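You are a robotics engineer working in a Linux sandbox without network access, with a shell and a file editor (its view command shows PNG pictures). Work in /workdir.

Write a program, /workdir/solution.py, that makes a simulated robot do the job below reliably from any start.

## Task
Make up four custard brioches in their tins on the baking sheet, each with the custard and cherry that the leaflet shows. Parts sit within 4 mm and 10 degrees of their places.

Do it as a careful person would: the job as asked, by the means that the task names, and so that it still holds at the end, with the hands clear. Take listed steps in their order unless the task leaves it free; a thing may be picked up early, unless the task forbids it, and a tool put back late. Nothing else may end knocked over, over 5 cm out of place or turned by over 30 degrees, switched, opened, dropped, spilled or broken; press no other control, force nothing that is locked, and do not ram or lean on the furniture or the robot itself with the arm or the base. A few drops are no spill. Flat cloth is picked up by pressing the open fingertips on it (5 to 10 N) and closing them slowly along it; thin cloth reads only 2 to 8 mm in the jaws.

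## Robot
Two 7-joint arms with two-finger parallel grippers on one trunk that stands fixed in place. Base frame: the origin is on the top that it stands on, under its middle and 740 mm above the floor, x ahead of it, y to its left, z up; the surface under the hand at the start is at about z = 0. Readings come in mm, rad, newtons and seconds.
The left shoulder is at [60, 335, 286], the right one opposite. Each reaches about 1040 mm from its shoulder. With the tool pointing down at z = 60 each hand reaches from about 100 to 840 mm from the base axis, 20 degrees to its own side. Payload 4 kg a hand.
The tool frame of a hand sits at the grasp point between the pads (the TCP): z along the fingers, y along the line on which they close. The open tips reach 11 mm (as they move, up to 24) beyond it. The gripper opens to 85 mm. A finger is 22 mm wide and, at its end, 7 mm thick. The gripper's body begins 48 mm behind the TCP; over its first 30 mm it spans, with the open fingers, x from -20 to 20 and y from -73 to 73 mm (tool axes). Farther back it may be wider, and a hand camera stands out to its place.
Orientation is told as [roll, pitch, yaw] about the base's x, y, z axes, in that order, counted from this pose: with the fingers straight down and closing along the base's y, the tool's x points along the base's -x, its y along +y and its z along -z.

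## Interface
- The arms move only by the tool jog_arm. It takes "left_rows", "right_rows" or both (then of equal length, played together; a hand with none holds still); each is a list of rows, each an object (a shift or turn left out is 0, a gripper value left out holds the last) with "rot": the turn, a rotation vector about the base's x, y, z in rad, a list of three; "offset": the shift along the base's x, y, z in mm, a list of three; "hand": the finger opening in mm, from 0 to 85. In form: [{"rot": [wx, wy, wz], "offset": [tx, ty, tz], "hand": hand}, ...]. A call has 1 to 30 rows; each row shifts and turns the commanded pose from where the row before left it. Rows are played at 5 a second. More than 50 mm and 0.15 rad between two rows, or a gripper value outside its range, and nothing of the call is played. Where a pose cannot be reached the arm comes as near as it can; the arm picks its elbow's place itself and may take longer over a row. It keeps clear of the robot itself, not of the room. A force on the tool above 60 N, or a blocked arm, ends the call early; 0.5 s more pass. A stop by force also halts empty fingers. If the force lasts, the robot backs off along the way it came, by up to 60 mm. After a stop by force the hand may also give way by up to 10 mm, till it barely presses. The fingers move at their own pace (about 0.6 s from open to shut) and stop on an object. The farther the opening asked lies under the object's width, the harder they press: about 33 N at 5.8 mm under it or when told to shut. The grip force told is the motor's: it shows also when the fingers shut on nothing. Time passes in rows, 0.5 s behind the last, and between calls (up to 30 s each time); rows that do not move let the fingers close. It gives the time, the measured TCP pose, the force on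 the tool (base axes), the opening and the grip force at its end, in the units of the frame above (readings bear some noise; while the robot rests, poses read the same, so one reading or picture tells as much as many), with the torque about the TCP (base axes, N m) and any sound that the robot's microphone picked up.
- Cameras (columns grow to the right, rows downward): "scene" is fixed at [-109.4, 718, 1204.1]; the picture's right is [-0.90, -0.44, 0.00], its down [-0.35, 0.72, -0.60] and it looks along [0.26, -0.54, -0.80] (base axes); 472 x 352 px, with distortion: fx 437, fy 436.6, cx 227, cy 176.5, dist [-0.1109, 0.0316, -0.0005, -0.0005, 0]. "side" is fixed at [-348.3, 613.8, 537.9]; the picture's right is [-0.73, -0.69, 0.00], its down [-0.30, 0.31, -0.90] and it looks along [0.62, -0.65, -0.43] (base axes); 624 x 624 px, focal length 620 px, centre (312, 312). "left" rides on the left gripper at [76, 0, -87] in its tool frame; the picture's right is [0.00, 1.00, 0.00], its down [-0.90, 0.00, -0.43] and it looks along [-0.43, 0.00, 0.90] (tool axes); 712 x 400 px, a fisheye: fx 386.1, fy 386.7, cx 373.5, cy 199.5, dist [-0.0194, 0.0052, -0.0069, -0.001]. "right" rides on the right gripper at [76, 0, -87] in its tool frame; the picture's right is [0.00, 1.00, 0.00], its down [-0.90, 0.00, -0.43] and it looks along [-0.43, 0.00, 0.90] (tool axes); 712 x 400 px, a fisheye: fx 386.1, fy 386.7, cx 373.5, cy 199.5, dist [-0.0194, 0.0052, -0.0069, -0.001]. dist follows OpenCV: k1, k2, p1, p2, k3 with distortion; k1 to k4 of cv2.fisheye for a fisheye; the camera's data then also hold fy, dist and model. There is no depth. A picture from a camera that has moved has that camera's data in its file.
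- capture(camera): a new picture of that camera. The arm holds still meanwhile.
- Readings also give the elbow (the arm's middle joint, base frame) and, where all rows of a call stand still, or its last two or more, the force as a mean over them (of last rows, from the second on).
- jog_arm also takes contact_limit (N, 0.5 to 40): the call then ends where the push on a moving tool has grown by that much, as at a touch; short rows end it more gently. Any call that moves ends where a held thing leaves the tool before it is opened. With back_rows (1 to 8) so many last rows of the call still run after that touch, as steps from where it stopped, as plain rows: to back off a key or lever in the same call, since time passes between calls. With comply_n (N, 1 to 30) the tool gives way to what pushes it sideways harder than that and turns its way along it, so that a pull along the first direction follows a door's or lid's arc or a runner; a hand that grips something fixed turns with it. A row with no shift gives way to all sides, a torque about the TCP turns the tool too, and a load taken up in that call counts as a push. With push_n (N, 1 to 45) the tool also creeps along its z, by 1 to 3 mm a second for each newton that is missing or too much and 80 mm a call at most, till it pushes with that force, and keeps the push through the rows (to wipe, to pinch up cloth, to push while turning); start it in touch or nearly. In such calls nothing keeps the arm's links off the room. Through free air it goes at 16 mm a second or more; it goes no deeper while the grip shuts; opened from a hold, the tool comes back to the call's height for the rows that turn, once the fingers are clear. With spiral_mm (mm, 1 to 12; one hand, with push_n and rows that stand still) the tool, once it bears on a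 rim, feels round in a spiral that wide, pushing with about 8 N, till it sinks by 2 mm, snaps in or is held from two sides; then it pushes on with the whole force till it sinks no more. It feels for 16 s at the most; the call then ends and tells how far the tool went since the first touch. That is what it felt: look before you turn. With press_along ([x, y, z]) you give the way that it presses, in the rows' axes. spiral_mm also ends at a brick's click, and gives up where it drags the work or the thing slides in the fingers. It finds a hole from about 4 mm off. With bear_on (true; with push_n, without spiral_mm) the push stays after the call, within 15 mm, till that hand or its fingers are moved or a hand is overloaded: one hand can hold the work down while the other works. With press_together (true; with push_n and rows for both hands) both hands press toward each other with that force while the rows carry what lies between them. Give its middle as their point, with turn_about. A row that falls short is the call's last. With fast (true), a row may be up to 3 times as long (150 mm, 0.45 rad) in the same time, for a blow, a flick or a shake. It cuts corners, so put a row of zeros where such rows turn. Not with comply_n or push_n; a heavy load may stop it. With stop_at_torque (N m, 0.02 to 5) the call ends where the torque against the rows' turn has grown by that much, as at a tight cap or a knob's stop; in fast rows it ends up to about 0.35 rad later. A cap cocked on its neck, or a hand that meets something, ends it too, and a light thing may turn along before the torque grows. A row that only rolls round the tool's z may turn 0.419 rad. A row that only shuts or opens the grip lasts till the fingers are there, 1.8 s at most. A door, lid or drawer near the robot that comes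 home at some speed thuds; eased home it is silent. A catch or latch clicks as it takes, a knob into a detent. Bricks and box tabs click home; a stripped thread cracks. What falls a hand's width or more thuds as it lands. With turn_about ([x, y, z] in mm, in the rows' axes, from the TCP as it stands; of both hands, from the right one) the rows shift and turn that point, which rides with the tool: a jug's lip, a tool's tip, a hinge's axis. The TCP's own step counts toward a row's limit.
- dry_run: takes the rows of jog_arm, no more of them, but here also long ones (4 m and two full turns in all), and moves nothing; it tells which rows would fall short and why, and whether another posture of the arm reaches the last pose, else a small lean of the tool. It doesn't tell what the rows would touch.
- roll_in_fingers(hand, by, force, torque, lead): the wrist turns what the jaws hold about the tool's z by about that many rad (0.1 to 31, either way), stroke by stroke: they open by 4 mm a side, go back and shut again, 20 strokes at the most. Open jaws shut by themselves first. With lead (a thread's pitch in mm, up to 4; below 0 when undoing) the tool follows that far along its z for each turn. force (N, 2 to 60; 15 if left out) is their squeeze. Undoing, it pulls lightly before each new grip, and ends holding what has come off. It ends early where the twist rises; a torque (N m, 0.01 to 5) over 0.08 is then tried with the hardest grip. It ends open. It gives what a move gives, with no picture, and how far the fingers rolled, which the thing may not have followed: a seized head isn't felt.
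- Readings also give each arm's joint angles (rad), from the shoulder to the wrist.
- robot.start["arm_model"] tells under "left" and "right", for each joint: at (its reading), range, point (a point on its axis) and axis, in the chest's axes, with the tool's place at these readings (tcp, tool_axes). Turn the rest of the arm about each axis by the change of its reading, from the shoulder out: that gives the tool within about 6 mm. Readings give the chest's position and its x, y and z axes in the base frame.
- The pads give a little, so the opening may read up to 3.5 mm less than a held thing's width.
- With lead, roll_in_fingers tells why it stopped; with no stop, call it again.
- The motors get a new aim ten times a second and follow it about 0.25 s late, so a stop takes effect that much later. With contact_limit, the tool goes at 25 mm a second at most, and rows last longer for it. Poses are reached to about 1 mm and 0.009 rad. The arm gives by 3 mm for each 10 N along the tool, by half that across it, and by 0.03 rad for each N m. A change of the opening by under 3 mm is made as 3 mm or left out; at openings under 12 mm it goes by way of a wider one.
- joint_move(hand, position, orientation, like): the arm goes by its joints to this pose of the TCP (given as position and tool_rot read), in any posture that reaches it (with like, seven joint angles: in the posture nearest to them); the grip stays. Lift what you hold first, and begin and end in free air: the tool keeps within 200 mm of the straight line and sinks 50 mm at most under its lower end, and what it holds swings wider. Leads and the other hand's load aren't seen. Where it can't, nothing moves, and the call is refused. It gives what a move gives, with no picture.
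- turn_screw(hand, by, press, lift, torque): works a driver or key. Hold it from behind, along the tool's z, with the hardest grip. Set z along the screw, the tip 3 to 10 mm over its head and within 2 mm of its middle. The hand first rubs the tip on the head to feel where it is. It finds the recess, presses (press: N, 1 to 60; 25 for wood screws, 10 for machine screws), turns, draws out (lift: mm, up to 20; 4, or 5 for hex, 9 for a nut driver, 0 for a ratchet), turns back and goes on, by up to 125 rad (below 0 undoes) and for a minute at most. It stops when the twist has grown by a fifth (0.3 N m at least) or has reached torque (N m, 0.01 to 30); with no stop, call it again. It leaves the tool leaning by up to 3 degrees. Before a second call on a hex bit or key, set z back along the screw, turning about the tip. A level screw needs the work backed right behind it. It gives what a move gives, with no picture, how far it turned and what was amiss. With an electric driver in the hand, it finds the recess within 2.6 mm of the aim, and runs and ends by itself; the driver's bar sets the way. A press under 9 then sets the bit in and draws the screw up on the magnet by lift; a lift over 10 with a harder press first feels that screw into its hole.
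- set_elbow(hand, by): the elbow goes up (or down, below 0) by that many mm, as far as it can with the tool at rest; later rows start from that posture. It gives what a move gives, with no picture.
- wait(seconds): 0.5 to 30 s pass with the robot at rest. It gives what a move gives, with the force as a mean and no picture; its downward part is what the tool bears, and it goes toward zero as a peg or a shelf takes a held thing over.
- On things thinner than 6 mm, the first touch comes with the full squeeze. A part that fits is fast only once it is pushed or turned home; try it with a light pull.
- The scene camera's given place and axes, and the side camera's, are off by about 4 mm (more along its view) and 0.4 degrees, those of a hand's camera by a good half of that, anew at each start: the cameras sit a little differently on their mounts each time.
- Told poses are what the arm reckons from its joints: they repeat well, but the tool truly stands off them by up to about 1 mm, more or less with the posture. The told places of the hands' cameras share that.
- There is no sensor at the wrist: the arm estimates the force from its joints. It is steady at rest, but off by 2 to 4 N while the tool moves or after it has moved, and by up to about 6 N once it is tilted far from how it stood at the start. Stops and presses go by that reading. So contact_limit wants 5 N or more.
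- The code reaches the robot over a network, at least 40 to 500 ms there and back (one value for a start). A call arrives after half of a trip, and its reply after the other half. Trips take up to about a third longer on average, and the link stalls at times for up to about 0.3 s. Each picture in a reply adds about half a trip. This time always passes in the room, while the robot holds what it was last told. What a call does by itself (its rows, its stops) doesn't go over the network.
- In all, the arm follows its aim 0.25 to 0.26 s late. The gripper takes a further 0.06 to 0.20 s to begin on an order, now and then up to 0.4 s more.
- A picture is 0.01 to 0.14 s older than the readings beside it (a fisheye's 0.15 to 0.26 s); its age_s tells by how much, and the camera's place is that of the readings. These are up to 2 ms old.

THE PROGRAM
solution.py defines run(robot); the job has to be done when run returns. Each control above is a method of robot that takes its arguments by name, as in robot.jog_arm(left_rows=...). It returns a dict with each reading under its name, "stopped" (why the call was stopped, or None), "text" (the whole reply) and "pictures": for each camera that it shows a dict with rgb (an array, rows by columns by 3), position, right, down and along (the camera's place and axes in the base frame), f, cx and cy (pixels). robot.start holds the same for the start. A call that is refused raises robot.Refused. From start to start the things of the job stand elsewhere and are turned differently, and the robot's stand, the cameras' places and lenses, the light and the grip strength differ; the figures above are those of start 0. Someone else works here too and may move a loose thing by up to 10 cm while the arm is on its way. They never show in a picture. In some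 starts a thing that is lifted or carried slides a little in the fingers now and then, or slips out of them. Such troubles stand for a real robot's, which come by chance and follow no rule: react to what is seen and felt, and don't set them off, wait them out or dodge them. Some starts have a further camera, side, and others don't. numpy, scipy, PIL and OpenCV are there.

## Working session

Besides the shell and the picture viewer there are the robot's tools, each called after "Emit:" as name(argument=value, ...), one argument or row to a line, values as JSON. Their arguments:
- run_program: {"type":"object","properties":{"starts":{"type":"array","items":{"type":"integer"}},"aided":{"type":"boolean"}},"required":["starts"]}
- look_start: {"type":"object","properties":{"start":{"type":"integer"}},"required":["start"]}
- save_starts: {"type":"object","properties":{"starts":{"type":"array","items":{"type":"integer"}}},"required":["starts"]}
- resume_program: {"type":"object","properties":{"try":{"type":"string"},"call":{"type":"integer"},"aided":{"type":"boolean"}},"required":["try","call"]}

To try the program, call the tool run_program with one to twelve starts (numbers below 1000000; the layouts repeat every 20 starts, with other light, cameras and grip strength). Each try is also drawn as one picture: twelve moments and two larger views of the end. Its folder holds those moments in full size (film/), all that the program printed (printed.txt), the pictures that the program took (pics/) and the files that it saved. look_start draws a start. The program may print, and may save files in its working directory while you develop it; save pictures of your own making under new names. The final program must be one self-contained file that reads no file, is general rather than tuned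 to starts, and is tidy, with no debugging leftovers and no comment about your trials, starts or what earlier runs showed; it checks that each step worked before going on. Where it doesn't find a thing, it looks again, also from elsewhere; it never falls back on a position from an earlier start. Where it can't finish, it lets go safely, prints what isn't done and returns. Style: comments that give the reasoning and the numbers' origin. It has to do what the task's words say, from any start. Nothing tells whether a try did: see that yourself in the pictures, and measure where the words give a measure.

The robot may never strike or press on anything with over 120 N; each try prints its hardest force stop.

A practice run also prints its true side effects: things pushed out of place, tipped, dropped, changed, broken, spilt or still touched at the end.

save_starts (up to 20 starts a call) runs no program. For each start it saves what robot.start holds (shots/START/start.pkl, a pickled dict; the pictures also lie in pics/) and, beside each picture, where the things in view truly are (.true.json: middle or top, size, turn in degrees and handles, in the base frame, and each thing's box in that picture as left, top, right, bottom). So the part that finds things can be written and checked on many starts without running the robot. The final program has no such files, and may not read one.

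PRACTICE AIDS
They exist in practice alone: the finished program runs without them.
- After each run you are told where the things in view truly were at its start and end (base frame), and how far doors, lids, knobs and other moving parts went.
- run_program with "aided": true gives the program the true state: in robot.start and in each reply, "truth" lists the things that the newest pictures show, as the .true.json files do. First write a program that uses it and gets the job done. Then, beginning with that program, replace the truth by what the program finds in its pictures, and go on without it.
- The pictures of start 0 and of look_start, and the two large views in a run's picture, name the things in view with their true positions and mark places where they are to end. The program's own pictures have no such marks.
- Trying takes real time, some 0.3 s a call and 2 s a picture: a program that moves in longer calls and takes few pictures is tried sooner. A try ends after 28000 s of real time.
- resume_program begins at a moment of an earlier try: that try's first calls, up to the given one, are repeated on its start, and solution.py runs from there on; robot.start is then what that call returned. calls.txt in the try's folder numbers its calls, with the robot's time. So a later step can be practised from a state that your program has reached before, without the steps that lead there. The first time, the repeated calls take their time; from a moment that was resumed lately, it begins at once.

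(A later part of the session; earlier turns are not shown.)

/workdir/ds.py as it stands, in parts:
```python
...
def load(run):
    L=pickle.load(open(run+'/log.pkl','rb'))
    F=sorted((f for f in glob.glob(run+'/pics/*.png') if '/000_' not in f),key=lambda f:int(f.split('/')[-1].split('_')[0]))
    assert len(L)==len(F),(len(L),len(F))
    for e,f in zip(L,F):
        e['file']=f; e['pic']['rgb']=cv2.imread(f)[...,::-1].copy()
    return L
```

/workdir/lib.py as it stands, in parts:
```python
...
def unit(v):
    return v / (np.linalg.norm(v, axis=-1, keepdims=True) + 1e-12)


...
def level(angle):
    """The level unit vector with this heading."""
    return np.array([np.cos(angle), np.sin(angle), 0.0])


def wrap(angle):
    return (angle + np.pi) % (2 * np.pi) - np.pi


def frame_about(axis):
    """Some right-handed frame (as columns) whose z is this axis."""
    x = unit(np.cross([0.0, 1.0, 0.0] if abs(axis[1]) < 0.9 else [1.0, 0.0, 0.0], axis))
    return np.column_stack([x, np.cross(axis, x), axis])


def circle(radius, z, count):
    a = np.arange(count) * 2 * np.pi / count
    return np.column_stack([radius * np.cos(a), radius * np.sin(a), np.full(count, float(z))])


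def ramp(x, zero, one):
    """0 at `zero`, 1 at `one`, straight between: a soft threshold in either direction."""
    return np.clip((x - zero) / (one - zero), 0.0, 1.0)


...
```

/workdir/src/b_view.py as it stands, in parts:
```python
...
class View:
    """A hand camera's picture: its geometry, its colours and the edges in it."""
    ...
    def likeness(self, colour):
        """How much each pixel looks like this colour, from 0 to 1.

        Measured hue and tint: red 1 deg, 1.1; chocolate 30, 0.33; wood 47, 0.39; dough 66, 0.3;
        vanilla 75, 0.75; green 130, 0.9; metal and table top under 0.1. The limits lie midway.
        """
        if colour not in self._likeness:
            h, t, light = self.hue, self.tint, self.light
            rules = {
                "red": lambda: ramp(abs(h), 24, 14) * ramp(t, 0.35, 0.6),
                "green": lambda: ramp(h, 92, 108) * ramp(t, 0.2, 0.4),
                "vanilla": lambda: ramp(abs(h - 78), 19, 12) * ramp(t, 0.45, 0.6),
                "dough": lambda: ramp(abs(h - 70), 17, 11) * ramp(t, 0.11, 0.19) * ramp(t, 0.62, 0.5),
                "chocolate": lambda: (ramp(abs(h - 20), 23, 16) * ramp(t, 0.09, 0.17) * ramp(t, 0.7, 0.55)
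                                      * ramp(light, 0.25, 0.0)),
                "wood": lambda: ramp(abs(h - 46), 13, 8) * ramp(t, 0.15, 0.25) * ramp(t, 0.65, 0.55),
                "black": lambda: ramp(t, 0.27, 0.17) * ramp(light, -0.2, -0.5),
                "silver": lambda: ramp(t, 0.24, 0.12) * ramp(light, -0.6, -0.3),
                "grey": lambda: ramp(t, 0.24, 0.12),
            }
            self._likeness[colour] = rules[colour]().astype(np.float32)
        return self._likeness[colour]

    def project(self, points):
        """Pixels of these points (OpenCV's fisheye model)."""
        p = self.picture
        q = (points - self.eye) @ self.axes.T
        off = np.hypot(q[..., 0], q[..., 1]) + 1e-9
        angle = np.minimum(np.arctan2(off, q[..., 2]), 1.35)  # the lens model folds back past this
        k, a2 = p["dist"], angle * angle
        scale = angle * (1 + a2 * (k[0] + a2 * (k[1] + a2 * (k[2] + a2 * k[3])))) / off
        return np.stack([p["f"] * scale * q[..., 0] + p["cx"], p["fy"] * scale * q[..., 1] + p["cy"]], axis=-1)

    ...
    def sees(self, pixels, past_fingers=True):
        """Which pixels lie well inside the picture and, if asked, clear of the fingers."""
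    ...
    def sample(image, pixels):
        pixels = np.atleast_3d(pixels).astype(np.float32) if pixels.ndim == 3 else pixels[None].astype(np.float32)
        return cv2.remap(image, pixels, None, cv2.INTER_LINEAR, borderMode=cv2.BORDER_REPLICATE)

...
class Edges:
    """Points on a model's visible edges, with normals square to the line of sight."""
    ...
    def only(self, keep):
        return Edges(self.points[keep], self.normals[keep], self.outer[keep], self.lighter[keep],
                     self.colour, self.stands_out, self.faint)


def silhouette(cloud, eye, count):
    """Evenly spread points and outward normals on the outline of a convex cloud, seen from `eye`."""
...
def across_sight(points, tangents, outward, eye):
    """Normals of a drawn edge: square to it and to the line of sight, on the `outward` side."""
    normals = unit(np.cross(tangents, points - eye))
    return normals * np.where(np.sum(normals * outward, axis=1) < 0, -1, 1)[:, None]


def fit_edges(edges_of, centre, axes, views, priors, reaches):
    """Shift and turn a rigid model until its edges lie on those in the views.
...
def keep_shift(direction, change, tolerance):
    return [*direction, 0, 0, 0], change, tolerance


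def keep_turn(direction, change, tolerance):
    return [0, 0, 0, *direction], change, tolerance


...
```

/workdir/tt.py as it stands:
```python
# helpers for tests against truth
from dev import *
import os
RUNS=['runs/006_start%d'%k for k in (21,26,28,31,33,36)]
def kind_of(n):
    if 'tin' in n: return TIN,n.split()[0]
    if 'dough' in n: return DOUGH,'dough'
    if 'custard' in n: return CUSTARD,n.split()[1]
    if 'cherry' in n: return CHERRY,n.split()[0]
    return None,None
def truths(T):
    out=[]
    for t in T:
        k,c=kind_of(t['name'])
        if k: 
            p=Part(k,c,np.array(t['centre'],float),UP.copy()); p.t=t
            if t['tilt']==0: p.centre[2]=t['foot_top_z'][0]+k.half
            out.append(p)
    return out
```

View /workdir/m0.png

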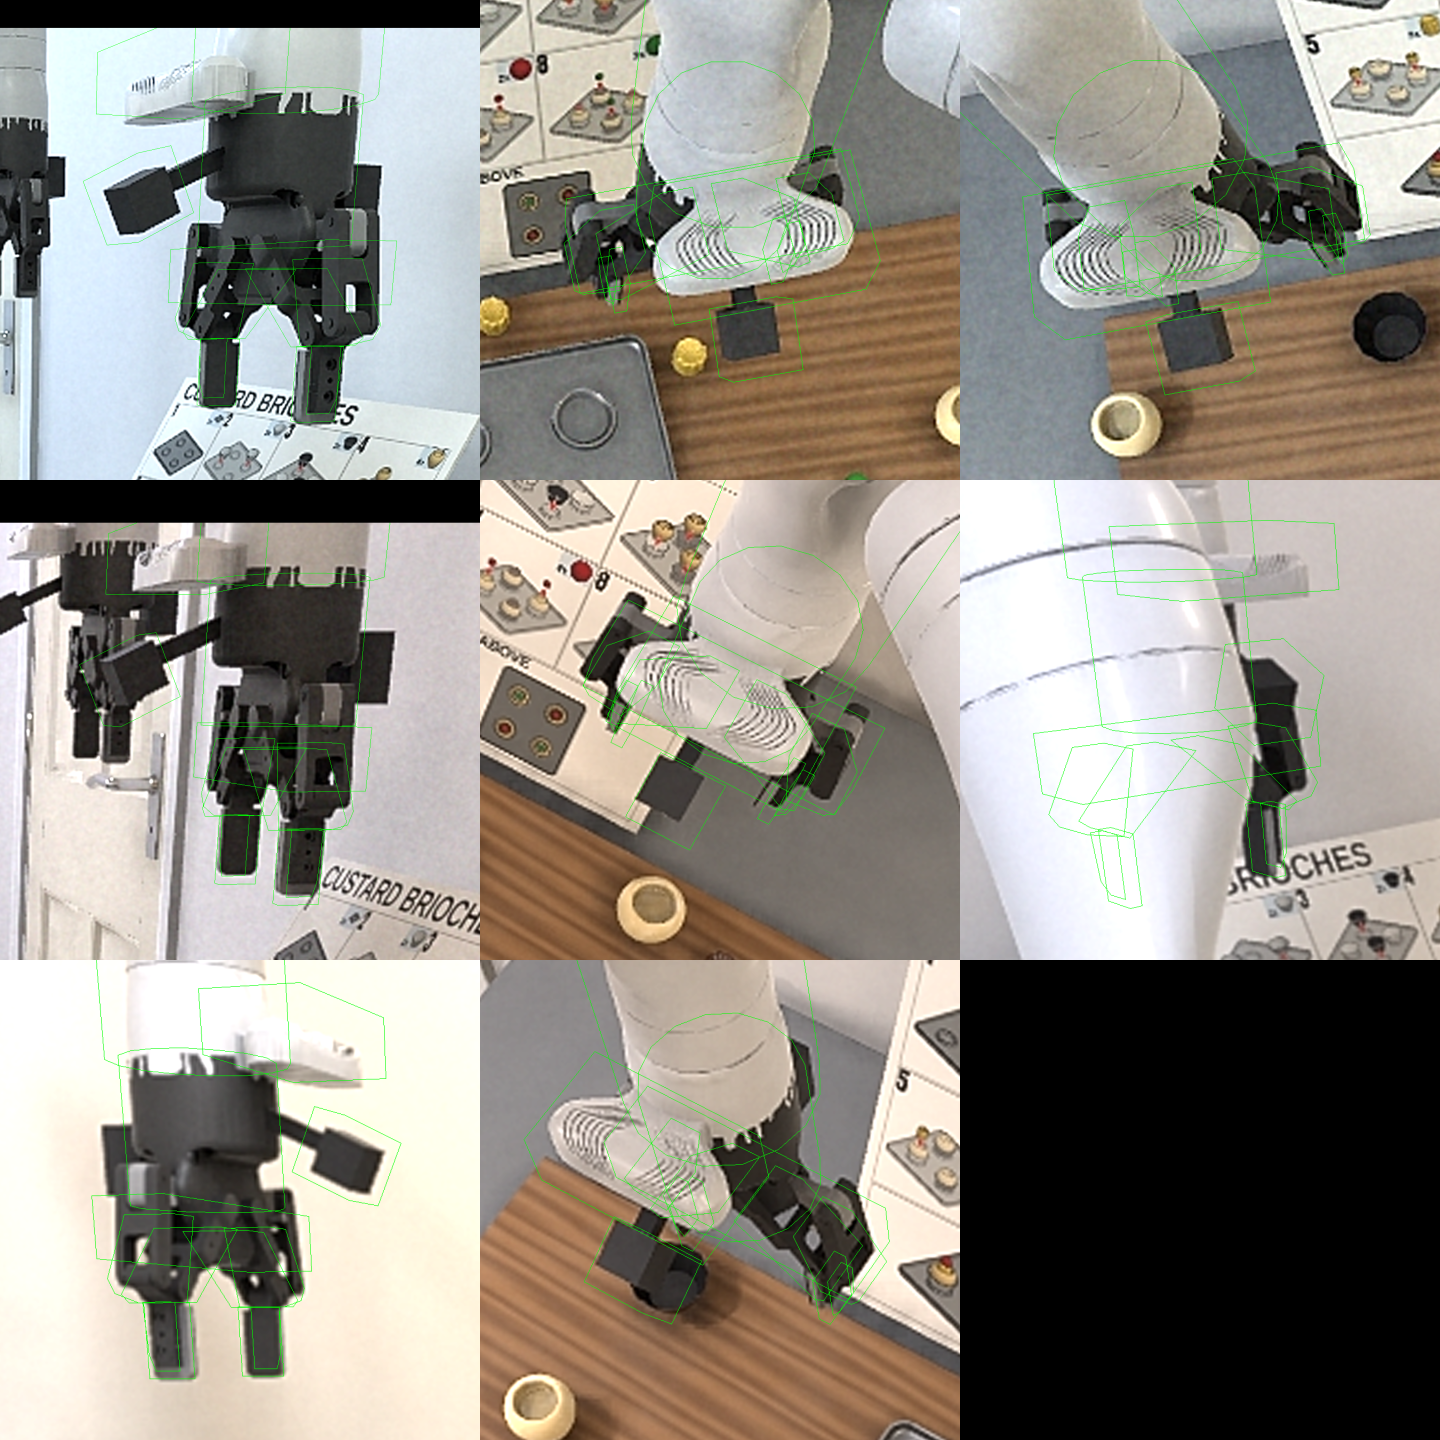

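```bash
cd /workdir
cat > src/c_parts.py <<'E'


# ------------------------------------------------------------------------------------------- parts

def corner_gap(out, past):
    """The distance to a solid, from those to its side and to its end; below zero inside it."""
    return np.where((out > 0) & (past > 0), np.hypot(out, past), np.maximum(out, past))


@dataclass(eq=False)
class Kind:
    """A sort of part: a solid of revolution about its middle, traced from close-up pictures."""
    name: str
    outline: list  # (radius, height) from the foot to the top
    lip: tuple  # (radius, height) of the edge of its hollow
    lying: float  # its tilt when it lies on its side
    seated: float  # the height of its middle over the sheet's floor in the finished brioche
    girth: float  # the height at which flat jaws meet it
    squeeze: float  # the opening to ask for when gripping it
    rights: float  # let go at up to this tilt it rocks upright: well under half its toppling angle

    def __post_init__(self):
        self.radii, self.heights = np.array(self.outline, float).T
        self.radius, self.half = self.radii.max(), self.heights[-1]
        self.cloud = np.vstack([circle(r, z, 32) for r, z in self.outline])

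    def depth(self, axis):
        """How far its lowest point lies under its middle when its axis points this way."""
        return np.max(self.radii * np.hypot(axis[0], axis[1]) - self.heights * axis[2])


# The soft parts' openings give 3 to 4 N, half of what dents them; the rigid tin's gives 18 N.
TIN = Kind("tin", [(17.5, -12.5), (28.4, 12.5)], (28.2, 12.5),
           lying=1.13, seated=12.5, girth=12.0, squeeze=53.0, rights=0.4)
DOUGH = Kind("dough ball", [(12.5, -20), (17.6, -12), (22, -3), (24.4, 6), (24.1, 11), (21.6, 17), (18.5, 20)],
             (15.3, 19.0), lying=1.1, seated=22.0, girth=7.5, squeeze=43.5, rights=0.2)
CUSTARD = Kind("custard", [(11.6, -11), (12.4, -9.5), (12.7, 6), (10.8, 11)], (9.0, 11.0),
               lying=np.pi / 2, seated=41.5, girth=2.0, squeeze=22.0, rights=0.35)
CHERRY = Kind("cherry", [(9.3 * np.sin(a), -8.5 * np.cos(a)) for a in np.linspace(0.2, np.pi - 0.2, 9)],
              (0.0, 8.5), lying=0.0, seated=55.5, girth=0.0, squeeze=16.5, rights=0.0)
KINDS = {"silver": TIN, "black": TIN, "dough": DOUGH, "vanilla": CUSTARD, "chocolate": CUSTARD,
         "red": CHERRY, "green": CHERRY}


@dataclass(eq=False)
class Part:
    colour: str
    centre: np.ndarray
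    axis: np.ndarray  # toward its hollow
    score: float = 0.0  # the share of its edges that the pictures bear out

    def __str__(self):
        return self.kind.name if self.kind is DOUGH else f"{self.colour} {self.kind.name}"

    @property
    def kind(self):
        return KINDS[self.colour]

    @property
    def tilt(self):
        return np.arccos(np.clip(self.axis[2], -1, 1))

    def moved(self, centre, axis):
        return Part(self.colour, np.array(centre, float), np.array(axis, float), self.score)

    def take_over(self, other):
        self.centre, self.axis, self.score = other.centre, other.axis, other.score

    def cloud(self):
        return self.centre + self.kind.cloud @ frame_about(self.axis).T

    def gap(self, points):
        """About how far these points are from it; below zero inside it or its hollow."""
        q = points - self.centre
        z = q @ self.axis
        off_axis = np.sqrt(np.maximum(np.sum(q * q, axis=-1) - z * z, 0))
        return corner_gap(off_axis - np.interp(z, self.kind.heights, self.kind.radii), abs(z) - self.kind.half)

    def through_lip(self, points, eye):
        """Which lines of sight pass through the opening of its hollow."""
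        radius, height = self.kind.lip
        middle, sight = self.centre + height * self.axis, eye - points
        share = (middle - points) @ self.axis / np.maximum(sight @ self.axis, 1e-6)
        return np.linalg.norm(points + share[:, None] * sight - middle, axis=1) < radius - 1

    def hides(self, points, eye):
        sight = unit(eye - points)
        nearest = np.sum((self.centre - points) * sight, axis=1)
        along = np.maximum(nearest[:, None] + np.linspace(-1, 1, 15) * self.kind.radius, 1.5)
        blocked = self.gap(points[:, None] + along[..., None] * sight[:, None]).min(axis=1) < 1.0
        return blocked & ~((self.gap(points) < 1.0) & self.through_lip(points, eye))

    def edges(self, view):
        """Its silhouette and, where they show, the lip of its hollow and the edge of a tin's floor."""
        kind, eye, axes = self.kind, view.eye, frame_about(self.axis)
        size = kind.radius * view.picture["f"] / np.linalg.norm(self.centre - eye)
        count = int(np.clip(2 * size, 20, 60))  # a point every three pixels
        points, normals = silhouette(self.cloud(), eye, count)
        groups = [(points, normals, True, 0)]
        rings = {TIN: [(*kind.lip, 0), (kind.radii[0], 1 - kind.half, 0)], DOUGH: [(*kind.lip, 1)]}.get(kind, [])
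        if unit(eye - self.centre - kind.lip[1] * self.axis) @ self.axis > 0.25:
            for radius, height, lighter in rings:
                outward = circle(1.0, 0.0, 2 * count // 3) @ axes.T
                ring = self.centre + radius * outward + height * self.axis
                keep = np.min(np.sum((points[None] - ring[:, None]) * normals, axis=2), axis=1) > 2.0
                if height < 0:
                    keep &= self.through_lip(ring, eye)
                across = across_sight(ring, np.cross(self.axis, outward), outward, eye)
                groups.append((ring[keep], across[keep], False, lighter))
        points, normals = (np.vstack([g[k] for g in groups]) for k in (0, 1))
        outer, lighter = (np.concatenate([np.full(len(g[0]), g[k]) for g in groups]) for k in (2, 3))
        # Silver mirrors its surroundings, so it has no colour to go by; chocolate is near the wood's.
        return Edges(points, normals, outer, lighter, "" if self.colour == "silver" else self.colour,
                     faint=0.06 if self.colour in ("silver", "chocolate") else 0.1)

    def dimple(self, view):
        """How much lighter a custard's upper face is at its near rim than inside.

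        Little light gets into the dimple, which makes this 1.15 or more; the flat foot gives 1 or
        less. Red less blue is used, as that leaves the white highlights out.
        """
        top = self.centre + self.kind.half * UP
        toward = np.arctan2(*(view.eye - top)[1::-1])

        def shade(radii, spread):
            points = [top + r * level(toward + a) for r in radii for a in np.linspace(-spread, spread, 15)]
            rgb = view.sample(view.rgb, view.project(np.array(points)))[0]
            return max(np.median(rgb[:, 0] - rgb[:, 2]), 1.0)

        return shade((9.5, 10.3, 11.1), 1.2) / shade((3, 4.5, 6, 7), 1.6)
E
cat > src/d_scene.py <<'E'


# ------------------------------------------------------------------------------------ the workplace

# Heights over the table and sizes, from pictures taken at known places.
BOARD_TOP, SHEET_FLOOR, RING_TOP, SHEET_RIM = 12.0, 16.5, 22.5, 25.0
SHEET_HALF, RING_RADII = 110.0, (17.5, 24.0)
LEAFLET_LEAN, LEAFLET_TOP = 0.44, 300.0
RINGS = np.array([(-50, 50, 0), (50, -50, 0), (50, 50, 0), (-50, -50, 0)], float)  # ahead, to the left

# What the leaflet shows for each ring, from the bottom up.
RECIPES = 2 * [("silver", "dough", "vanilla", "red")] + 2 * [("black", "dough", "chocolate", "green")]
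STOCK = {colour: sum(colour in recipe for recipe in RECIPES) for colour in KINDS}

FOUND = 0.36  # the score from which a fit counts; chance edges give up to about 0.3


@dataclass
class Slab:
    """A level rectangle."""
    centre: np.ndarray
    heading: float
    half: np.ndarray

    @property
    def axes(self):
        c, s = np.cos(self.heading), np.sin(self.heading)
        return np.array([[c, -s, 0], [s, c, 0], [0, 0, 1.0]])

    def outside(self, points):
        """The level distance from its outline; below zero inside."""
        q = abs(((points - self.centre) @ self.axes)[..., :2]) - self.half
        return corner_gap(q[..., 0], q[..., 1])

    def outward(self, point):
        """The heading that leads out over the nearest side."""
        q = ((point - self.centre) @ self.axes)[:2]
        side = np.argmax(abs(q) - self.half)
        return self.heading + side * np.pi / 2 + (q[side] < 0) * np.pi


class Plan:
    """Views laid onto a level grid, each cell mostly from the view that sees it most squarely."""
    STEP = 2.5

    def __init__(self, views, height):
        eyes = np.array([v.eye for v in views])
        low, high = (f(eyes[:, :2] + s * 1.5 * eyes[:, 2:], axis=0) for f, s in ((np.min, -1), (np.max, 1)))
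        # Nothing can lie farther back than the arms' feet, and nothing farther out can be fetched.
        xs = np.arange(max(low[0], 50), min(high[0], 680), self.STEP)
        ys = np.arange(max(low[1], -850), min(high[1], 850), self.STEP)
        self.points = np.stack(np.meshgrid(xs, ys, [height], indexing="ij"), axis=-1)[:, :, 0]
        self.layers = []
        for view in views:
            pixels, sight = view.project(self.points), self.points - view.eye
            square = sight[..., 2] ** 2 / np.sum(sight * sight, axis=-1)
            weight = view.sees(pixels) * (square > 0.25) * square ** 5 * (300 / (view.eye[2] - height)) ** 3
            self.layers.append((view, pixels.astype(np.float32), weight.astype(np.float32)))
        self.weight = sum(weight for _, _, weight in self.layers)

    def of(self, image_of):
        total = sum(weight * View.sample(image_of(view), pixels) for view, pixels, weight in self.layers)
        return total / (self.weight + 1e-9)

    def largest(self, mask, closing, opening):
        """The largest patch of a mask, rid of gaps and spurs under these sizes, as a filled mask."""
        mask = mask.astype(np.uint8)
        for step, size in ((cv2.MORPH_CLOSE, closing), (cv2.MORPH_OPEN, opening)):
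            mask = cv2.morphologyEx(mask, step, np.ones((int(size / self.STEP) | 1,) * 2, np.uint8))
        outlines = cv2.findContours(mask, cv2.RETR_EXTERNAL, cv2.CHAIN_APPROX_NONE)[0]
        filled = np.zeros_like(mask)
        if outlines:
            cv2.drawContours(filled, [max(outlines, key=cv2.contourArea)], -1, 1, cv2.FILLED)
        return filled > 0

    def slab(self, mask):
        """The rectangle of a mask. Each side goes by its median, so things on it don't shift it."""
        border = self.points[mask & (cv2.erode(mask.astype(np.uint8), np.ones((3, 3), np.uint8)) == 0)] * [1, 1, 0]
        if len(border) < 100:
            return None
        heading = wrap(4 * np.radians(cv2.minAreaRect(border[:, :2].astype(np.float32))[2])) / 4
        for _ in range(2):
            axes = Slab(np.zeros(3), heading, np.zeros(2)).axes
            q = border @ axes
            sides = [(k, q[abs(q[:, k] - end(q[:, k])) < 12]) for k in (0, 1) for end in (np.min, np.max)]
            longest = max(sides, key=lambda side: len(side[1]))
            k, run = longest[0], longest[1][np.argsort(longest[1][:, 1 - longest[0]])]
            step = np.diff([np.median(part, axis=0) for part in np.array_split(run, 2)], axis=0)[0]
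            heading += (2 * k - 1) * step[k] / step[1 - k]
        at = np.array([np.median(run[:, k]) for k, run in sides]).reshape(2, 2)
        return Slab(axes @ [*at.mean(axis=1), 0], heading, np.diff(at)[:, 0] / 2 + self.STEP / 2)

    def blobs(self, like, radius):
        """The middles of patches of about this radius, the plainest first."""
        r = radius / self.STEP
        response = cv2.GaussianBlur(like, (0, 0), 0.5 * r) - cv2.GaussianBlur(like, (0, 0), 1.3 * r)
        # A whole disc gives 0.6; a sixth of that still lets half-hidden things through.
        peak = (response >= cv2.dilate(response, np.ones((int(1.6 * r) | 1,) * 2, np.uint8))) & (response > 0.1)
        return self.points[peak][np.argsort(-response[peak])]


def upright(height):
    """Priors for a thing that stands upright with its middle at this height."""
    def priors(centre, axes):
        lean = np.cross(axes[:, 2], UP * np.sign(axes[2, 2]))
        return [keep_shift(UP, height - centre[2], 0.05)] + [keep_turn(e, lean @ e, 0.001) for e in np.eye(3)[:2]]
    return priors


def resting(kind, ground, tilt, play):
    """Priors for a part that touches this ground at about this tilt, pointing any way."""
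    def priors(centre, axes):
        axis = axes[:, 2]
        return [keep_shift(UP, ground + kind.depth(axis) - centre[2], 0.5),
                keep_turn(unit(np.cross(UP, axis)), tilt - np.arccos(np.clip(axis[2], -1, 1)), play)]
    return priors


def near(part, shift, lean):
    """Priors for a part that is within about these amounts of where it is thought to be."""
    def priors(centre, axes):
        back = np.cross(axes[:, 2], part.axis)
        return ([keep_shift(e, (part.centre - centre) @ e, s) for e, s in zip(np.eye(3), shift * np.ones(3))]
                + [keep_turn(e, back @ e, lean) for e in np.eye(3)])
    return priors


class Scene:
    """What is known of the board, the sheet, the leaflet and the parts."""

    def __init__(self):
        self.board = self.sheet = self.leaflet = None
        self.loose = []
        self.stacks = [[] for _ in RINGS]
        self.held = None

    @property
    def parts(self):
        return self.loose + [part for stack in self.stacks for part in stack]

    def ring(self, k):
        return self.sheet.centre + self.sheet.axes @ RINGS[k] + SHEET_FLOOR * UP

    def ground(self, point):
        if self.sheet.outside(point) < 0:
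            return SHEET_FLOOR
        return BOARD_TOP if self.board.outside(point) < 0 else 0.0

    # ---- the board, the sheet and the leaflet

    def find_furniture(self, views):
        """Find board, sheet and leaflet in views that cover the table. Tells whether all were there."""
        plan = Plan(views, BOARD_TOP)
        board = plan.slab(plan.largest(plan.of(lambda v: v.likeness("wood")) > 0.5, 12, 15))
        if board is None or board.half.min() < SHEET_HALF:
            return False
        self.board = board
        plan = Plan(views, SHEET_RIM)
        wood = plan.of(lambda v: v.likeness("wood"))
        sheet = plan.slab(plan.largest((wood < 0.5) & (board.outside(plan.points) < 0), 5, 80))
        if sheet is None:
            return False
        earlier, self.sheet = self.sheet, Slab(sheet.centre, sheet.heading, np.full(2, SHEET_HALF))
        if earlier:
            self._carry_stacks(earlier)
        self._find_leaflet(Plan(views, 0.0))
        return self.refit_sheet(views, (10, 6, 4, 2, 1.5)) > FOUND

    def _find_leaflet(self, plan):
        """Its foot: where paper, far lighter than the table, begins behind the board."""
        q = (plan.points - self.board.centre) @ self.board.axes
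        behind = (q[..., 0] > self.board.half[0] + 4) & (abs(q[..., 1]) < self.board.half[1]) & (plan.weight > 0)
        light = plan.of(lambda v: v.light)
        # If it isn't made out, the whole strip behind the board is kept clear of.
        self.leaflet = Slab(self.board.centre + self.board.axes[:, 0] * (self.board.half[0] + 15),
                            self.board.heading, np.array([0, self.board.half[1]]))
        if behind.sum() > 1000:
            middle = np.mean(np.percentile(light[behind], (30, 90)))
            paper = plan.largest(behind & (light > middle), 8, 8)
            paper = plan.largest(paper, 0, 25)
            if paper.sum() > 1000:
                foot = plan.slab(paper & (q[..., 0] < q[paper][:, 0].min() + 35))
                if foot and foot.half[1] > 150:
                    self.leaflet = Slab(foot.centre - foot.axes[:, 0] * foot.half[0], foot.heading, foot.half * [0, 1])

    def _carry_stacks(self, earlier):
        for part in (part for stack in self.stacks for part in stack):
            part.centre = self.sheet.centre + self.sheet.axes @ ((part.centre - earlier.centre) @ earlier.axes)

    def _sheet_edges(self, centre, axes, view):
        """The outline of the rim against the wood, and the inner foot of each empty ring."""
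        along = np.linspace(-92, 92, 24)[:, None]
        groups = []
        for outward in circle(1.0, 0.0, 4) @ axes.T:
            side = np.cross(UP, outward)
            # From outside, the wall shows down to the board; from inside, the rim's top ends it.
            facing = (view.eye - centre) @ outward > SHEET_HALF + 20
            if not facing:
                points = centre + (SHEET_HALF - 0.3) * outward + along * side + (SHEET_RIM - 1) * UP
                groups.append((points, across_sight(points, side, np.tile(outward, (24, 1)), view.eye)))
        points, normals = (np.vstack([g[k] for g in groups]) for k in (0, 1))
        edges = Edges(points, normals, np.ones(len(points), bool), np.zeros(len(points)), "grey")
        return self.visible(edges.only(np.linalg.norm(points - view.eye, axis=1) < 1.6 * view.eye[2]), view)

    def refit_sheet(self, views, reaches):
        """Correct the sheet's place from these views if they bear it out; returns the score."""
        start = self.sheet

        def priors(centre, axes):
            return (upright(0.0)(centre, axes) + [keep_shift(e, (start.centre - centre) @ e, 5) for e in np.eye(3)[:2]]
                    + [keep_turn(UP, start.heading - np.arctan2(axes[1, 0], axes[0, 0]), 0.03)])

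        centre, axes, seen, found = fit_edges(self._sheet_edges, start.centre, start.axes, views, priors, reaches)
        score = seen @ found / max(seen.sum(), 20)
        if score > FOUND:
            self.sheet = Slab(centre * [1, 1, 0], np.arctan2(axes[1, 0], axes[0, 0]), start.half)
        return score

    # ---- the parts

    def visible(self, edges, view, own=()):
        """Those edge points that neither the fingers, the board nor other parts hide."""
        edges = edges.only(view.sees(view.project(edges.points)))
        points, eye = edges.points, view.eye
        if not len(points):
            return edges
        share = (BOARD_TOP - points[:, 2]) / (eye[2] - points[:, 2])
        keep = (share < 0) | (self.board.outside(points + share[:, None] * (eye - points)) > 1)
        sights = unit(points - eye)
        for other in self.parts + ([self.held] if self.held else []):
            toward = other.centre - eye
            if other not in own and toward @ toward - np.max(sights @ toward) ** 2 < (1.3 * other.kind.radius) ** 2:
                keep &= ~other.hides(points, eye)
        return edges.only(keep)

    def views_of(self, point, radius, views, count):
        """The nearest few views that show most of a ball at this point."""
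        ball = point + np.vstack([circle(radius, 0, 8), np.zeros(3)])
        showing = [v for v in views if v.sees(v.project(ball)).mean() > 0.5 and unit(v.eye - point)[2] > 0.4]
        return sorted(showing, key=lambda v: np.linalg.norm(v.eye - point))[:count]

    def fit(self, guess, views, priors, reaches, own=()):
        """The part that fits the views best near this guess. `own` lists what it may be a copy of."""
        def edges_of(centre, axes, view):
            return self.visible(guess.moved(centre, axes[:, 2]).edges(view), view, own)

        centre, axes, seen, found = fit_edges(edges_of, guess.centre, frame_about(guess.axis), views, priors, reaches)
        part = guess.moved(centre, axes[:, 2])
        part.score = seen @ found / max(seen.sum(), 16)
        return part

    def identify(self, colour, point, views, own=()):
        """Try every way in which a part of this colour could rest near this point."""
        kind = KINDS[colour]
        views = self.views_of(point, kind.radius, views, 4)
        if not views:
            return None
        sight = point - views[0].eye
        from_edge = self.board.outside(point)
        grounds = {self.ground(point)} | ({0.0, BOARD_TOP} if abs(from_edge) < kind.radius else set())

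        def start(ground, axis):
            height = ground + kind.depth(axis)
            return Part(colour, point + sight * 0.6 * (height - point[2]) / sight[2], axis)

        def attempt(guess, priors, among, reaches):
            return self.fit(guess, among, priors, reaches, own), priors

        wide = (0.45 * kind.radius, 0.3 * kind.radius, 3, 2)
        fits = [attempt(start(g, UP), upright(g + kind.half), views, wide + (1.5,)) for g in grounds]
        best = max((part for part, _ in fits), key=lambda part: part.score)
        if kind is CHERRY or (from_edge < -kind.radius and best.score > PLAIN[colour]):
            return best
        poses = [(g, kind.lying, 0.04, a) for g in grounds for a in np.arange(8) * np.pi / 4]
        if abs(from_edge) < kind.radius:
            poses += [(0.0, 0.5, 0.15, a) for a in (-0.5, 0.0, 0.5)]  # propped on the board's edge
        rough = []
        for ground, tilt, play, heading in poses:
            axis = np.cos(tilt) * UP + np.sin(tilt) * level(self.board.outward(point) + heading)
            rough.append(attempt(start(ground, axis), resting(kind, ground, tilt, play), views[:2], wide))
        if kind is not CUSTARD:  # a custard's two ends are told apart by its dimple, from close by
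            rough += [attempt(start(g, -UP), upright(g + kind.half), views[:2], wide) for g in grounds]
        rough.sort(key=lambda fit: -fit[0].score)
        tipped = max((self.fit(part, views, priors, (3, 2, 1.5, 1.5), own) for part, priors in rough[:3]),
                     key=lambda part: part.score)
        return tipped if tipped.score > best.score + 0.02 else best  # it has more freedom to fit with

    def search(self, views, colours):
        """Look for loose parts of these colours, and keep the likeliest as many as there can be."""
        plan = Plan(views, 25.0)
        in_room = self.leaflet_gap(plan.points) > 5
        in_room &= (self.board.outside(plan.points) < 130) & (self.robot_gap(plan.points) > 5)
        for colour in colours:
            like = plan.of(lambda v: v.likeness(colour))
            if colour == "silver":  # grey on grey only shows by its glints
                on_wood = (self.board.outside(plan.points) < -5) & (self.sheet.outside(plan.points) > 5)
                like *= np.maximum(on_wood, plan.of(View.glints))
            room = STOCK[colour] - sum(p.colour == colour for p in self.parts + [self.held] if p and p not in self.loose)
            for point in plan.blobs(like * in_room, KINDS[colour].radius)[:2 * STOCK[colour] + 4]:
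                same = [p for p in self.loose if p.colour == colour and p.gap(point) < 10]
                if any(p.gap(point) < 0 and p.score > PLAIN[p.colour] for p in self.parts):
                    continue
                part = self.identify(colour, point, views, same)
                if part and part.score > FOUND:
                    self._admit(part)
            own = sorted((p for p in self.loose if p.colour == colour), key=lambda p: -p.score)
            self.loose = [p for p in self.loose if p not in own[room:]]

    def _admit(self, part):
        """Add a find, unless it overlaps something that is better borne out."""
        rivals = [p for p in self.parts if p.gap(part.centre) < 0 or part.gap(p.centre) < 0]
        if all(p in self.loose and p.score / PLAIN[p.colour] < part.score / PLAIN[part.colour] for p in rivals):
            self.loose = [p for p in self.loose if p not in rivals] + [part]

    # ---- room to move in

    def leaflet_gap(self, points):
        q = (points - self.leaflet.centre) @ self.leaflet.axes
        before = q[..., 2] * np.sin(LEAFLET_LEAN) - q[..., 0] * np.cos(LEAFLET_LEAN)
        return np.maximum(corner_gap(abs(q[..., 1]) - self.leaflet.half[1], before), q[..., 2] - LEAFLET_TOP)

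    @staticmethod
    def robot_gap(points):
        """The gap to the arms' pedestals and to the camera mast with its bracket."""
        x, y, z = points[..., 0], points[..., 1], points[..., 2]
        pedestals = corner_gap(np.hypot(x - SHOULDER[0], abs(y) - SHOULDER[1]) - 50, z - SHOULDER[2] - 60)
        bracket = corner_gap(corner_gap(x - 85, abs(y) - 30), abs(z - 95) - 20)
        return np.minimum(np.minimum(pedestals, bracket), np.hypot(x, y) - 52)


PLAIN = {"silver": 0.5, "black": 0.5, "dough": 0.7, "vanilla": 0.7, "chocolate": 0.5, "red": 0.7, "green": 0.7}
SHOULDER = np.array([60.0, 335.0, 286.0])
E
python3 - <<'E'
s=open('/workdir/src/b_view.py').read()
s=s.replace('''    def project(self, points):''','''    def glints(self):
        """How uneven the brightness is around each pixel, from 0 (like the table) to 1."""
        if "glints" not in self._likeness:
            uneven = cv2.GaussianBlur(abs(self.light - cv2.GaussianBlur(self.light, (0, 0), 4)), (0, 0), 4)
            self._likeness["glints"] = ramp(uneven, 0.015, 0.05).astype(np.float32)
        return self._likeness["glints"]

    def project(self, points):''')
s=s.replace('''        pixels = np.atleast_3d(pixels).astype(np.float32) if pixels.ndim == 3 else pixels[None].astype(np.float32)
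''','''        pixels = np.asarray(pixels if pixels.ndim == 3 else pixels[None], np.float32)
''')
open('/workdir/src/b_view.py','w').write(s)
E
cat >> tt.py <<'E'
def compare(S,T,verbose=True):
    P=truths(T);used=set();bad=0
    for p in P:
        c=[q for q in S.parts if q.colour==p.colour and np.linalg.norm((q.centre-p.centre)[:2])<15]
        if not c: print('   MISSING',p,p.centre,p.t['tilt']);bad+=1;continue
        q=c[0];used.add(q);err=q.centre-p.centre
        odd=np.linalg.norm(err)>2.5 or abs(np.degrees(q.tilt)-p.t['tilt']%180)>8
        if odd or (verbose and (p.t['tilt'] or q.score<PLAIN[q.colour])): print('   %s %-18s'%('BAD' if odd else '   ',p),p.centre,'err',err.round(1),'tilt %d/%d az %d score %.2f'%(np.degrees(q.tilt),p.t['tilt'],np.degrees(np.arctan2(q.axis[1],q.axis[0])),q.score))
    for q in S.parts:
        if q not in used and not(q.colour=='green' and q.score>.7): print('   EXTRA',q,q.centre.round(),'tilt %d score %.2f'%(np.degrees(q.tilt),q.score))
E
cat > t9.py <<'E'
from tt import *
import sys
for run in RUNS:
    L=[e for e in views(run) if e['tag'].startswith('survey')];V=[e['v'] for e in L]
    S=Scene();t=time.time();ok=S.find_furniture(V);t1=time.time()
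    T={ (x['name'],tuple(x['centre'])):x for e in L for x in e['truth']};T=list(T.values())
    sh=[x for x in T if 'sheet' in x['name']][0]
    f=lambda s:'%s %.1f %s'%(s.centre[:2].round(1),np.degrees(s.heading),s.half.round(1))
    print(run,ok,'board',f(S.board),'sheet',f(S.sheet),'true',sh['centre'],sh['yaw'],'leaf',f(S.leaflet),'score %.2f'%S.refit_sheet(V,(1.5,)))
    S.search(V,KINDS);print('   time %.1f %.1f'%(t1-t,time.time()-t1))
    compare(S,T)
E
python3 t9.py
```

```text
runs/006_start21 True board [329.9 -94.2] -1.1 [164.3 460.6] sheet [330.1 -92.5] -1.2 [110. 110.] true [331.0, -94.0, 19.0] -91.0 leaf [533.7 -33.3] -1.5 [  0.  209.8] score 0.68
   time 0.8 6.0Traceback (most recent call last):
  File "/workdir/t9.py", line 11, in <module>
    compare(S,T)
    ~~~~~~~^^^^^
  File "/workdir/tt.py", line 21, in compare
    P=truths(T);used=set();bad=0
  File "/workdir/tt.py", line 17, in truths
    if t['tilt']==0: p.centre[2]=t['foot_top_z'][0]+k.half
                     ~~~~~~~~^^^
TypeError: 'str' object does not support item assignment
```

```bash
cd /workdir && sed -i 's/p=Part(k,c,np.array/p=Part(c,np.array/' tt.py && python3 t9.py
```

```text
runs/006_start21 True board [329.9 -94.2] -1.1 [164.3 460.6] sheet [330.1 -92.5] -1.2 [110. 110.] true [331.0, -94.0, 19.0] -91.0 leaf [533.7 -33.3] -1.5 [  0.  209.8] score 0.68
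   time 0.8 6.3
       black tin          [522. 236.  20.] err [-0.7  1.7  1.1] tilt 64/65 az -4 score 0.48
       chocolate custard  [ 287. -584.   13.] err [-1.1  0.4 -0.2] tilt 90/90 az -85 score 0.84
runs/006_start26 True board [ 343.8 -200. ] 0.0 [165.  458.8] sheet [ 344.5 -199.4] 0.1 [110. 110.] true [345.0, -200.0, 19.0] -90.0 leaf [ 531.2 -173.8] 0.0 [  0. 205.] score 0.72
   time 0.8 5.2
       chocolate custard  [ 163. -326.   13.] err [-1.1  1.  -0.4] tilt 89/90 az 179 score 0.87
       black tin          [402. 280.  20.] err [-1.1  0.6  0.4] tilt 65/65 az 86 score 0.58
runs/006_start28 True board [ 337.5 -150. ] 0.0 [163.8 461.2] sheet [ 338.8 -150.7] -0.2 [110. 110.] true [338.0, -151.0, 19.0] -90.0 leaf [ 526.2 -152.5] 0.0 [  0.  208.8] score 0.76
   time 0.8 5.4
       black tin          [154. -19.  21.] err [ 0.9 -0.3  0. ] tilt 64/64 az 171 score 0.49
       dough ball         [ 339. -636.   22.] err [-0.7 -0.1 -0.8] tilt 63/62 az -92 score 0.79
runs/006_start31 True board [ 344.4 -151.4] -0.2 [164.1 459.8] sheet [ 344.9 -149.5] 0.0 [110. 110.] true [345.0, -150.0, 19.0] -90.0 leaf [ 533.8 -158.8] 0.0 [  0. 205.] score 0.79
   time 0.8 5.8
       silver tin         [ 159. -150.   20.] err [-0.6 -0.3  1.2] tilt 64/65 az -176 score 0.66
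   MISSING silver tin [364. 324.  19.] 27
       black tin          [164.   4.  18.] err [-0.4  0.1  0.5] tilt 24/24 az -178 score 0.60
       chocolate custard  [ 423. -289.   23.] err [0.4 0.5 0. ] tilt 0/0 az 178 score 0.44
       dough ball         [ 158. -344.   22.] err [-0.1  0.3 -0.7] tilt 62/61 az -179 score 0.74
   EXTRA silver tin [ 513. -290.   33.] tilt 63 score 0.58
runs/006_start33 True board [ 345.  -102.5] 0.0 [163.8 461.2] sheet [ 345.5 -101.4] -0.1 [110. 110.] true [345.0, -100.0, 19.0] -90.0 leaf [538.8 -72.5] 0.0 [  0.  208.8] score 0.77
   time 0.8 6.5
       dough ball         [447. 391.  22.] err [ 0.3 -1.8 -0.6] tilt 62/62 az 86 score 0.84
       dough ball         [ 406. -591.   22.] err [ 0.2 -1.2 -0.5] tilt 63/64 az -89 score 0.78
       chocolate custard  [ 165. -367.   13.] err [ 0.3 -2.1 -0.4] tilt 89/90 az -173 score 0.72
       dough ball         [ 150. -289.   22.] err [ 0.3 -1.4 -0.8] tilt 63/62 az -175 score 0.82
runs/006_start36 True board [319.9   7.2] -1.0 [164.4 460.7] sheet [320.1   9.2] -0.9 [110. 110.] true [321.0, 8.0, 19.0] -91.0 leaf [529.9  59. ] -0.9 [  0.  209.9] score 0.75
   time 0.8 4.4
       dough ball         [511. 329.  21.] err [-1.7  0.8  0.2] tilt 64/65 az 0 score 0.86
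       chocolate custard  [ 384. -501.   11.] err [-0.2 -0.9  0. ] tilt 0/180 az 150 score 0.85
```

```bash
cd /workdir && python3 - <<'E'
import pickle
S=pickle.load(open('shots/0/start.pkl','rb'))
print([k for k in S])
for h in('left','right'):
    m=S['arm_model'][h]; print(h,m.keys() if isinstance(m,dict) else m)
    for j in m['joints']: print(j)
    print(S.get(h+" joints allow a turn about the tool's z of"))
E
grep -h "^look" runs/006_start*/printed.txt | cut -c1-230 | awk 'NR%3==0' | head -40; grep -h "^dry" runs/006_start*/printed.txt | cut -c1-260| awk 'NR%9==0' | head -14; grep -h "short of\|left the\|leaves" runs/005_start10/printed.txt | head -5 | cut -c1-300
```

```text
['stopped', 'text', 'time_s', 'left_position', 'left_tool_rot', 'left_wrist_force', 'left_wrist_torque', 'left_grip_width', 'left_grip_force', 'left_joint angles', 'left_elbow', 'right_position', 'right_tool_rot', 'right_wrist_force', 'right_wrist_torque', 'right_grip_width', 'right_grip_force', 'right_joint angles', 'right_elbow', 'chest position', 'chest axes', 'pictures', 'arm_model']
left dict_keys(['at', 'range', 'point', 'axis', 'slides', 'tcp', 'tool_axes'])
look silver fluted tin [176.0, 214.0, 25.0] 0 True [1.8722e+02 2.1400e+02 1.0902e+02 0.0000e+00 2.0000e-01] [2.628, -0.813, 1.532, 2.525, 0.817, 0.951, 1.405] [2.269, -5.585]
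look black fluted tin [522.0, 236.0, 20.0] 65 True [518.46 240.46 104.57  -0.9    0.  ] [2.573, -1.236, 1.58, 1.758, 1.241, 1.497, 2.866] [0.175, -6.283]
look red candied cherry [283.0, -273.0, 21.0] 0 True [ 277.3  -273.    105.57    0.      0.  ] [-1.929, -1.037, -1.271, 2.459, -1.014, 1.333, -1.883] [1.571, -6.283]
look set chocolate custard [287.0, -584.0, 13.0] 90 True [ 2.7886e+02 -5.5467e+02  9.2110e+01 -1.3000e+00 -3.0000e-01] [-2.876, -1.234, -1.276, 2.457, -1.382, 1.306, -2.178] [0.873, -5.585]
look silver fluted tin [224.0, 78.0, 25.0] 0 True [2.3522e+02 7.8000e+01 1.0902e+02 0.0000e+00 2.0000e-01] [3.042, -1.096, 1.559, 2.162, 0.97, 1.234, 1.183] [1.92, -4.363]
look black fluted tin [402.0, 280.0, 20.0] 65 True [396.3  280.   104.57   0.     0.  ] [2.377, -1.183, 1.464, 2.176, 1.19, 1.429, 1.738] [1.396, -5.934]
look set chocolate custard [163.0, -326.0, 13.0] 90 True [ 190.68 -326.     93.11    0.      0.4 ] [-2.248, -1.164, -1.393, 2.429, -0.77, 1.405, -1.677] [1.92, -5.934]
look set vanilla custard [491.0, -334.0, 23.0] 0 True [ 485.3  -334.    107.57    0.      0.  ] [-2.398, -1.166, -1.527, 1.848, -1.175, 1.501, -2.039] [1.047, -5.934]
look black fluted tin [154.0, -19.0, 21.0] 64 True [183.99  11.88  94.02   0.8    0.6 ] [2.951, -1.005, 1.871, 2.32, 0.827, 0.473, 0.745] [2.793, -4.538]
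look silver fluted tin [230.0, 61.0, 25.0] 0 True [2.4033e+02 6.5370e+01 1.0902e+02 4.0000e-01 2.0000e-01] [3.021, -0.892, 1.74, 2.185, 0.869, 0.96, 0.963] [2.443, -4.189]
look green candied cherry [233.0, -330.0, 21.0] 0 True [ 2.4422e+02 -3.3000e+02  1.0502e+02  0.0000e+00  2.0000e-01] [-2.218, -1.093, -1.311, 2.41, -0.864, 1.398, -1.672] [1.92, -5.934]
look set chocolate custard [374.0, -424.0, 23.0] 0 True [ 368.3  -424.    107.57    0.      0.  ] [-2.559, -1.056, -1.468, 2.175, -1.087, 1.365, -1.571] [1.745, -5.411]
look hollowed dough ball [339.0, -636.0, 22.0] 62 True [ 3.4597e+02 -6.2721e+02  1.0602e+02  9.0000e-01  2.0000e-01] [-3.056, -0.949, -1.777, 1.915, -0.899, 1.047, -0.628] [2.618, -3.665]
look black fluted tin [164.0, 4.0, 18.0] 24 False [171.41  30.67  98.11   1.3    0.4 ] [3.061, -0.951, 1.62, 2.527, 1.499, 0.712, -0.677] [0.0, 0.0]
look silver fluted tin [364.0, 324.0, 19.0] 27 True [362.48 318.51 103.57   1.3    0.  ] [2.22, -1.087, 1.494, 2.286, 1.147, 1.309, 0.511] [2.793, -4.887]
look silver fluted tin [159.0, -150.0, 20.0] 65 False [ 170.22 -150.    104.02    0.      0.2 ] [-1.459, -1.274, -1.171, 2.407, -0.937, 1.737, -2.335] [0.873, -6.283]
look red candied cherry [300.0, -330.0, 21.0] 0 True [ 294.3  -330.    105.57    0.      0.  ] [-2.171, -0.63, -1.656, 2.433, -0.881, 0.864, -1.981] [1.745, -5.934]
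look hollowed dough ball [158.0, -344.0, 22.0] 61 True [ 184.76 -377.72   95.02   -0.9     0.6 ] [-3.021, -0.962, -1.805, 2.314, -0.672, 1.34, -2.239] [1.396, -5.411]
look silver fluted tin [315.0, 81.0, 25.0] 0 True [309.3   81.   109.57   0.     0.  ] [3.023, -0.916, 1.724, 2.128, 1.044, 1.133, 1.304] [1.92, -4.538]
look silver fluted tin [337.0, 358.0, 25.0] 0 True [331.3  358.   109.57   0.     0.  ] [2.058, -1.103, 1.401, 2.363, 1.121, 1.353, 1.873] [1.396, -6.283]
look hollowed dough ball [447.0, 391.0, 22.0] 62 True [443.46 395.46 106.57  -0.9    0.  ] [2.14, -1.339, 1.382, 2.018, 1.279, 1.635, 2.993] [0.0, -6.283]
look green candied cherry [240.0, -280.0, 21.0] 0 True [ 2.5122e+02 -2.8000e+02  1.0502e+02  0.0000e+00  2.0000e-01] [-0.716, 0.707, -1.325, 2.37, 0.744, 0.923, 1.981] [6.283, -2.094]
look hollowed dough ball [150.0, -289.0, 22.0] 62 True [ 167.21 -267.32  102.11    0.9     0.4 ] [-0.182, 0.855, -1.396, 2.445, 0.759, 1.147, 2.187] [6.283, -1.571]
look set chocolate custard [165.0, -367.0, 13.0] 90 True [ 187.85 -351.37   93.11    0.6     0.4 ] [-0.67, 0.897, -1.396, 2.484, 0.857, 1.197, 2.278] [6.283, -1.396]
look hollowed dough ball [406.0, -591.0, 22.0] 64 False [ 404.48 -585.51  106.57   -1.3     0.  ] [-1.339, 0.932, -1.222, 1.829, 0.977, 1.147, 1.604] [6.283, -1.571]
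look black fluted tin [171.0, 242.0, 25.0] 0 True [198.68 242.   105.11   0.     0.4 ] [2.515, -1.127, 1.508, 2.403, 0.803, 1.241, 1.527] [2.094, -5.76]
look hollowed dough ball [511.0, 329.0, 21.0] 65 True [507.46 333.46 105.57  -0.9    0.  ] [2.36, -1.344, 1.436, 1.82, 1.312, 1.639, 2.978] [0.0, -6.283]
look green candied cherry [212.0, -170.0, 21.0] 0 True [ 206.3  -170.    105.57    0.      0.  ] [-0.084, 0.45, -1.173, 2.473, 0.756, 0.627, 1.44] [6.283, -2.618]
look set chocolate custard [384.0, -501.0, 11.0] 180 True [ 378.3  -501.     95.57    0.      0.  ] [-1.285, 0.897, -1.286, 2.063, 1.033, 1.059, 2.609] [6.283, -0.524]
dry left [ 5.1568e+02 -6.5000e+01  1.0311e+02  0.0000e+00  4.0000e-01] left hand would fall short: row 2, 3 (row 2: joint 1 at its end (1 is at the shoulder); short by 213.0 mm and 0.401 rad; another posture of the arm reaches the last pose)
dry right [ 281.3  -584.     97.57    0.      0.  ] right hand would fall short: row 2, 3 (row 2: joint 1 at its end (1 is at the shoulder); short by 7.0 mm and 0.0 rad; another posture of the arm reaches the last pose)
dry right [ 2.9397e+02 -5.9279e+02  9.7020e+01 -9.0000e-01  2.0000e-01] right hand would fall short: row 2, 3, 4 (row 2: joint 1 at its end (1 is at the shoulder); short by 4.0 mm and 0.297 rad; another posture of the arm reaches the last pose)
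dry left [414.3    3.   116.57   0.     0.  ] left hand would fall short: row 2, 3 (row 2: joint 1 at its end (1 is at the shoulder); short by 94.0 mm and 0.0 rad; another posture of the arm reaches the last pose)
dry left [218.75  80.22 109.57  -0.4    0.  ] left hand would fall short: row 3, 4 (row 3: joint 1 at its end (1 is at the shoulder); short by 24.0 mm and 0.122 rad; another posture of the arm reaches the last pose)
dry left [164.33 -23.37 105.02  -0.4    0.2 ] left hand would fall short: row 2, 3 (row 2: joint 1 at its end (1 is at the shoulder); short by 187.0 mm and 0.436 rad; another posture of the arm reaches the last pose)
dry left [152.48 -24.49 105.57   1.3    0.  ] left hand would fall short: row 2, 3, 4 (row 2: joint 1 at its end (1 is at the shoulder); short by 6.0 mm and 0.105 rad; another posture of the arm reaches the last pose)
dry left [149.3  -15.78 105.57  -0.6    0.  ] left hand would fall short: row 2, 3, 4, 5 (row 2: joint 1 at its end (1 is at the shoulder); short by 3.0 mm and 0.105 rad; another posture of the arm reaches the last pose)
dry left [224.3   61.   109.57   0.     0.  ] left hand would fall short: row 3, 4 (row 3: joint 1 at its end (1 is at the shoulder); short by 21.0 mm and 0.349 rad; another posture of the arm reaches the last pose)
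dry right [ 3.5022e+02 -6.3600e+02  1.0602e+02  0.0000e+00  2.0000e-01] right hand would fall short: row 2, 3 (row 2: joint 1 at its end (1 is at the shoulder); short by 35.0 mm and 0.035 rad; another posture of the arm reaches the last pose)
dry right [ 3.4200e+02 -6.4681e+02  1.0602e+02 -1.3000e+00  2.0000e-01] right hand would fall short: row 2, 3, 4, 5 (row 2: joint 1 at its end (1 is at the shoulder); short by 9.0 mm and 0.384 rad; another posture of the arm reaches the last pose)
dry right [ 3.3086e+02 -6.0667e+02  1.0111e+02 -1.3000e+00 -3.0000e-01] right hand would fall short: row 2, 3, 4 (row 2: joint 1 at its end (1 is at the shoulder); short by 8.0 mm and 0.349 rad; another posture of the arm reaches the last pose)
dry left [175.22   4.   102.02   0.     0.2 ] left hand would fall short: row 2, 3 (row 2: joint 1 at its end (1 is at the shoulder); short by 173.0 mm and 0.209 rad; another posture of the arm reaches the last pose)
dry left [160.46  -0.46 102.57   0.9    0.  ] left hand would fall short: row 2, 3 (row 2: joint 1 at its end (1 is at the shoulder); short by 25.0 mm and 0.314 rad; another posture of the arm reaches the last pose)
!!short of [ 295. -100.  121.    0.    0.] left [295.1, -98.0, 115.8] [0.003, 0.002, -0.003] None 136.6 w 57.6 f 0.1 [-0.1, 0.0, 0.5] []
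!!short of [ 3.9957e+02 -2.0000e+02  1.2054e+02  0.0000e+00  2.0000e-01] left [398.1, -196.5, 110.0] [-0.003, 0.199, 0.003] None 167.3 w 56.0 f 0.2 [-0.5, 0.0, 0.4] []
!!short of [ 395. -100.   61.    0.    0.] right [394.5, -100.1, 62.9] [0.0, 0.0, 0.0] stopped in row 4 (right hand): the held thing left the tool; the commanded pose is now the measured one 188.5 w 45.6 f 1.2 [-1.4, -0.8, 3.3] []
!!short of [ 295. -200.   61.    0.    0.] right [294.7, -201.1, 62.9] [0.0, 0.002, -0.002] stopped in row 4 (right hand): the held thing left the tool; the commanded pose is now the measured one 212.0 w 44.8 f 2.9 [-1.3, -1.2, 4.3] []Traceback (most recent call last):
  File "<stdin>", line 6, in <module>
KeyError: 'joints'
```

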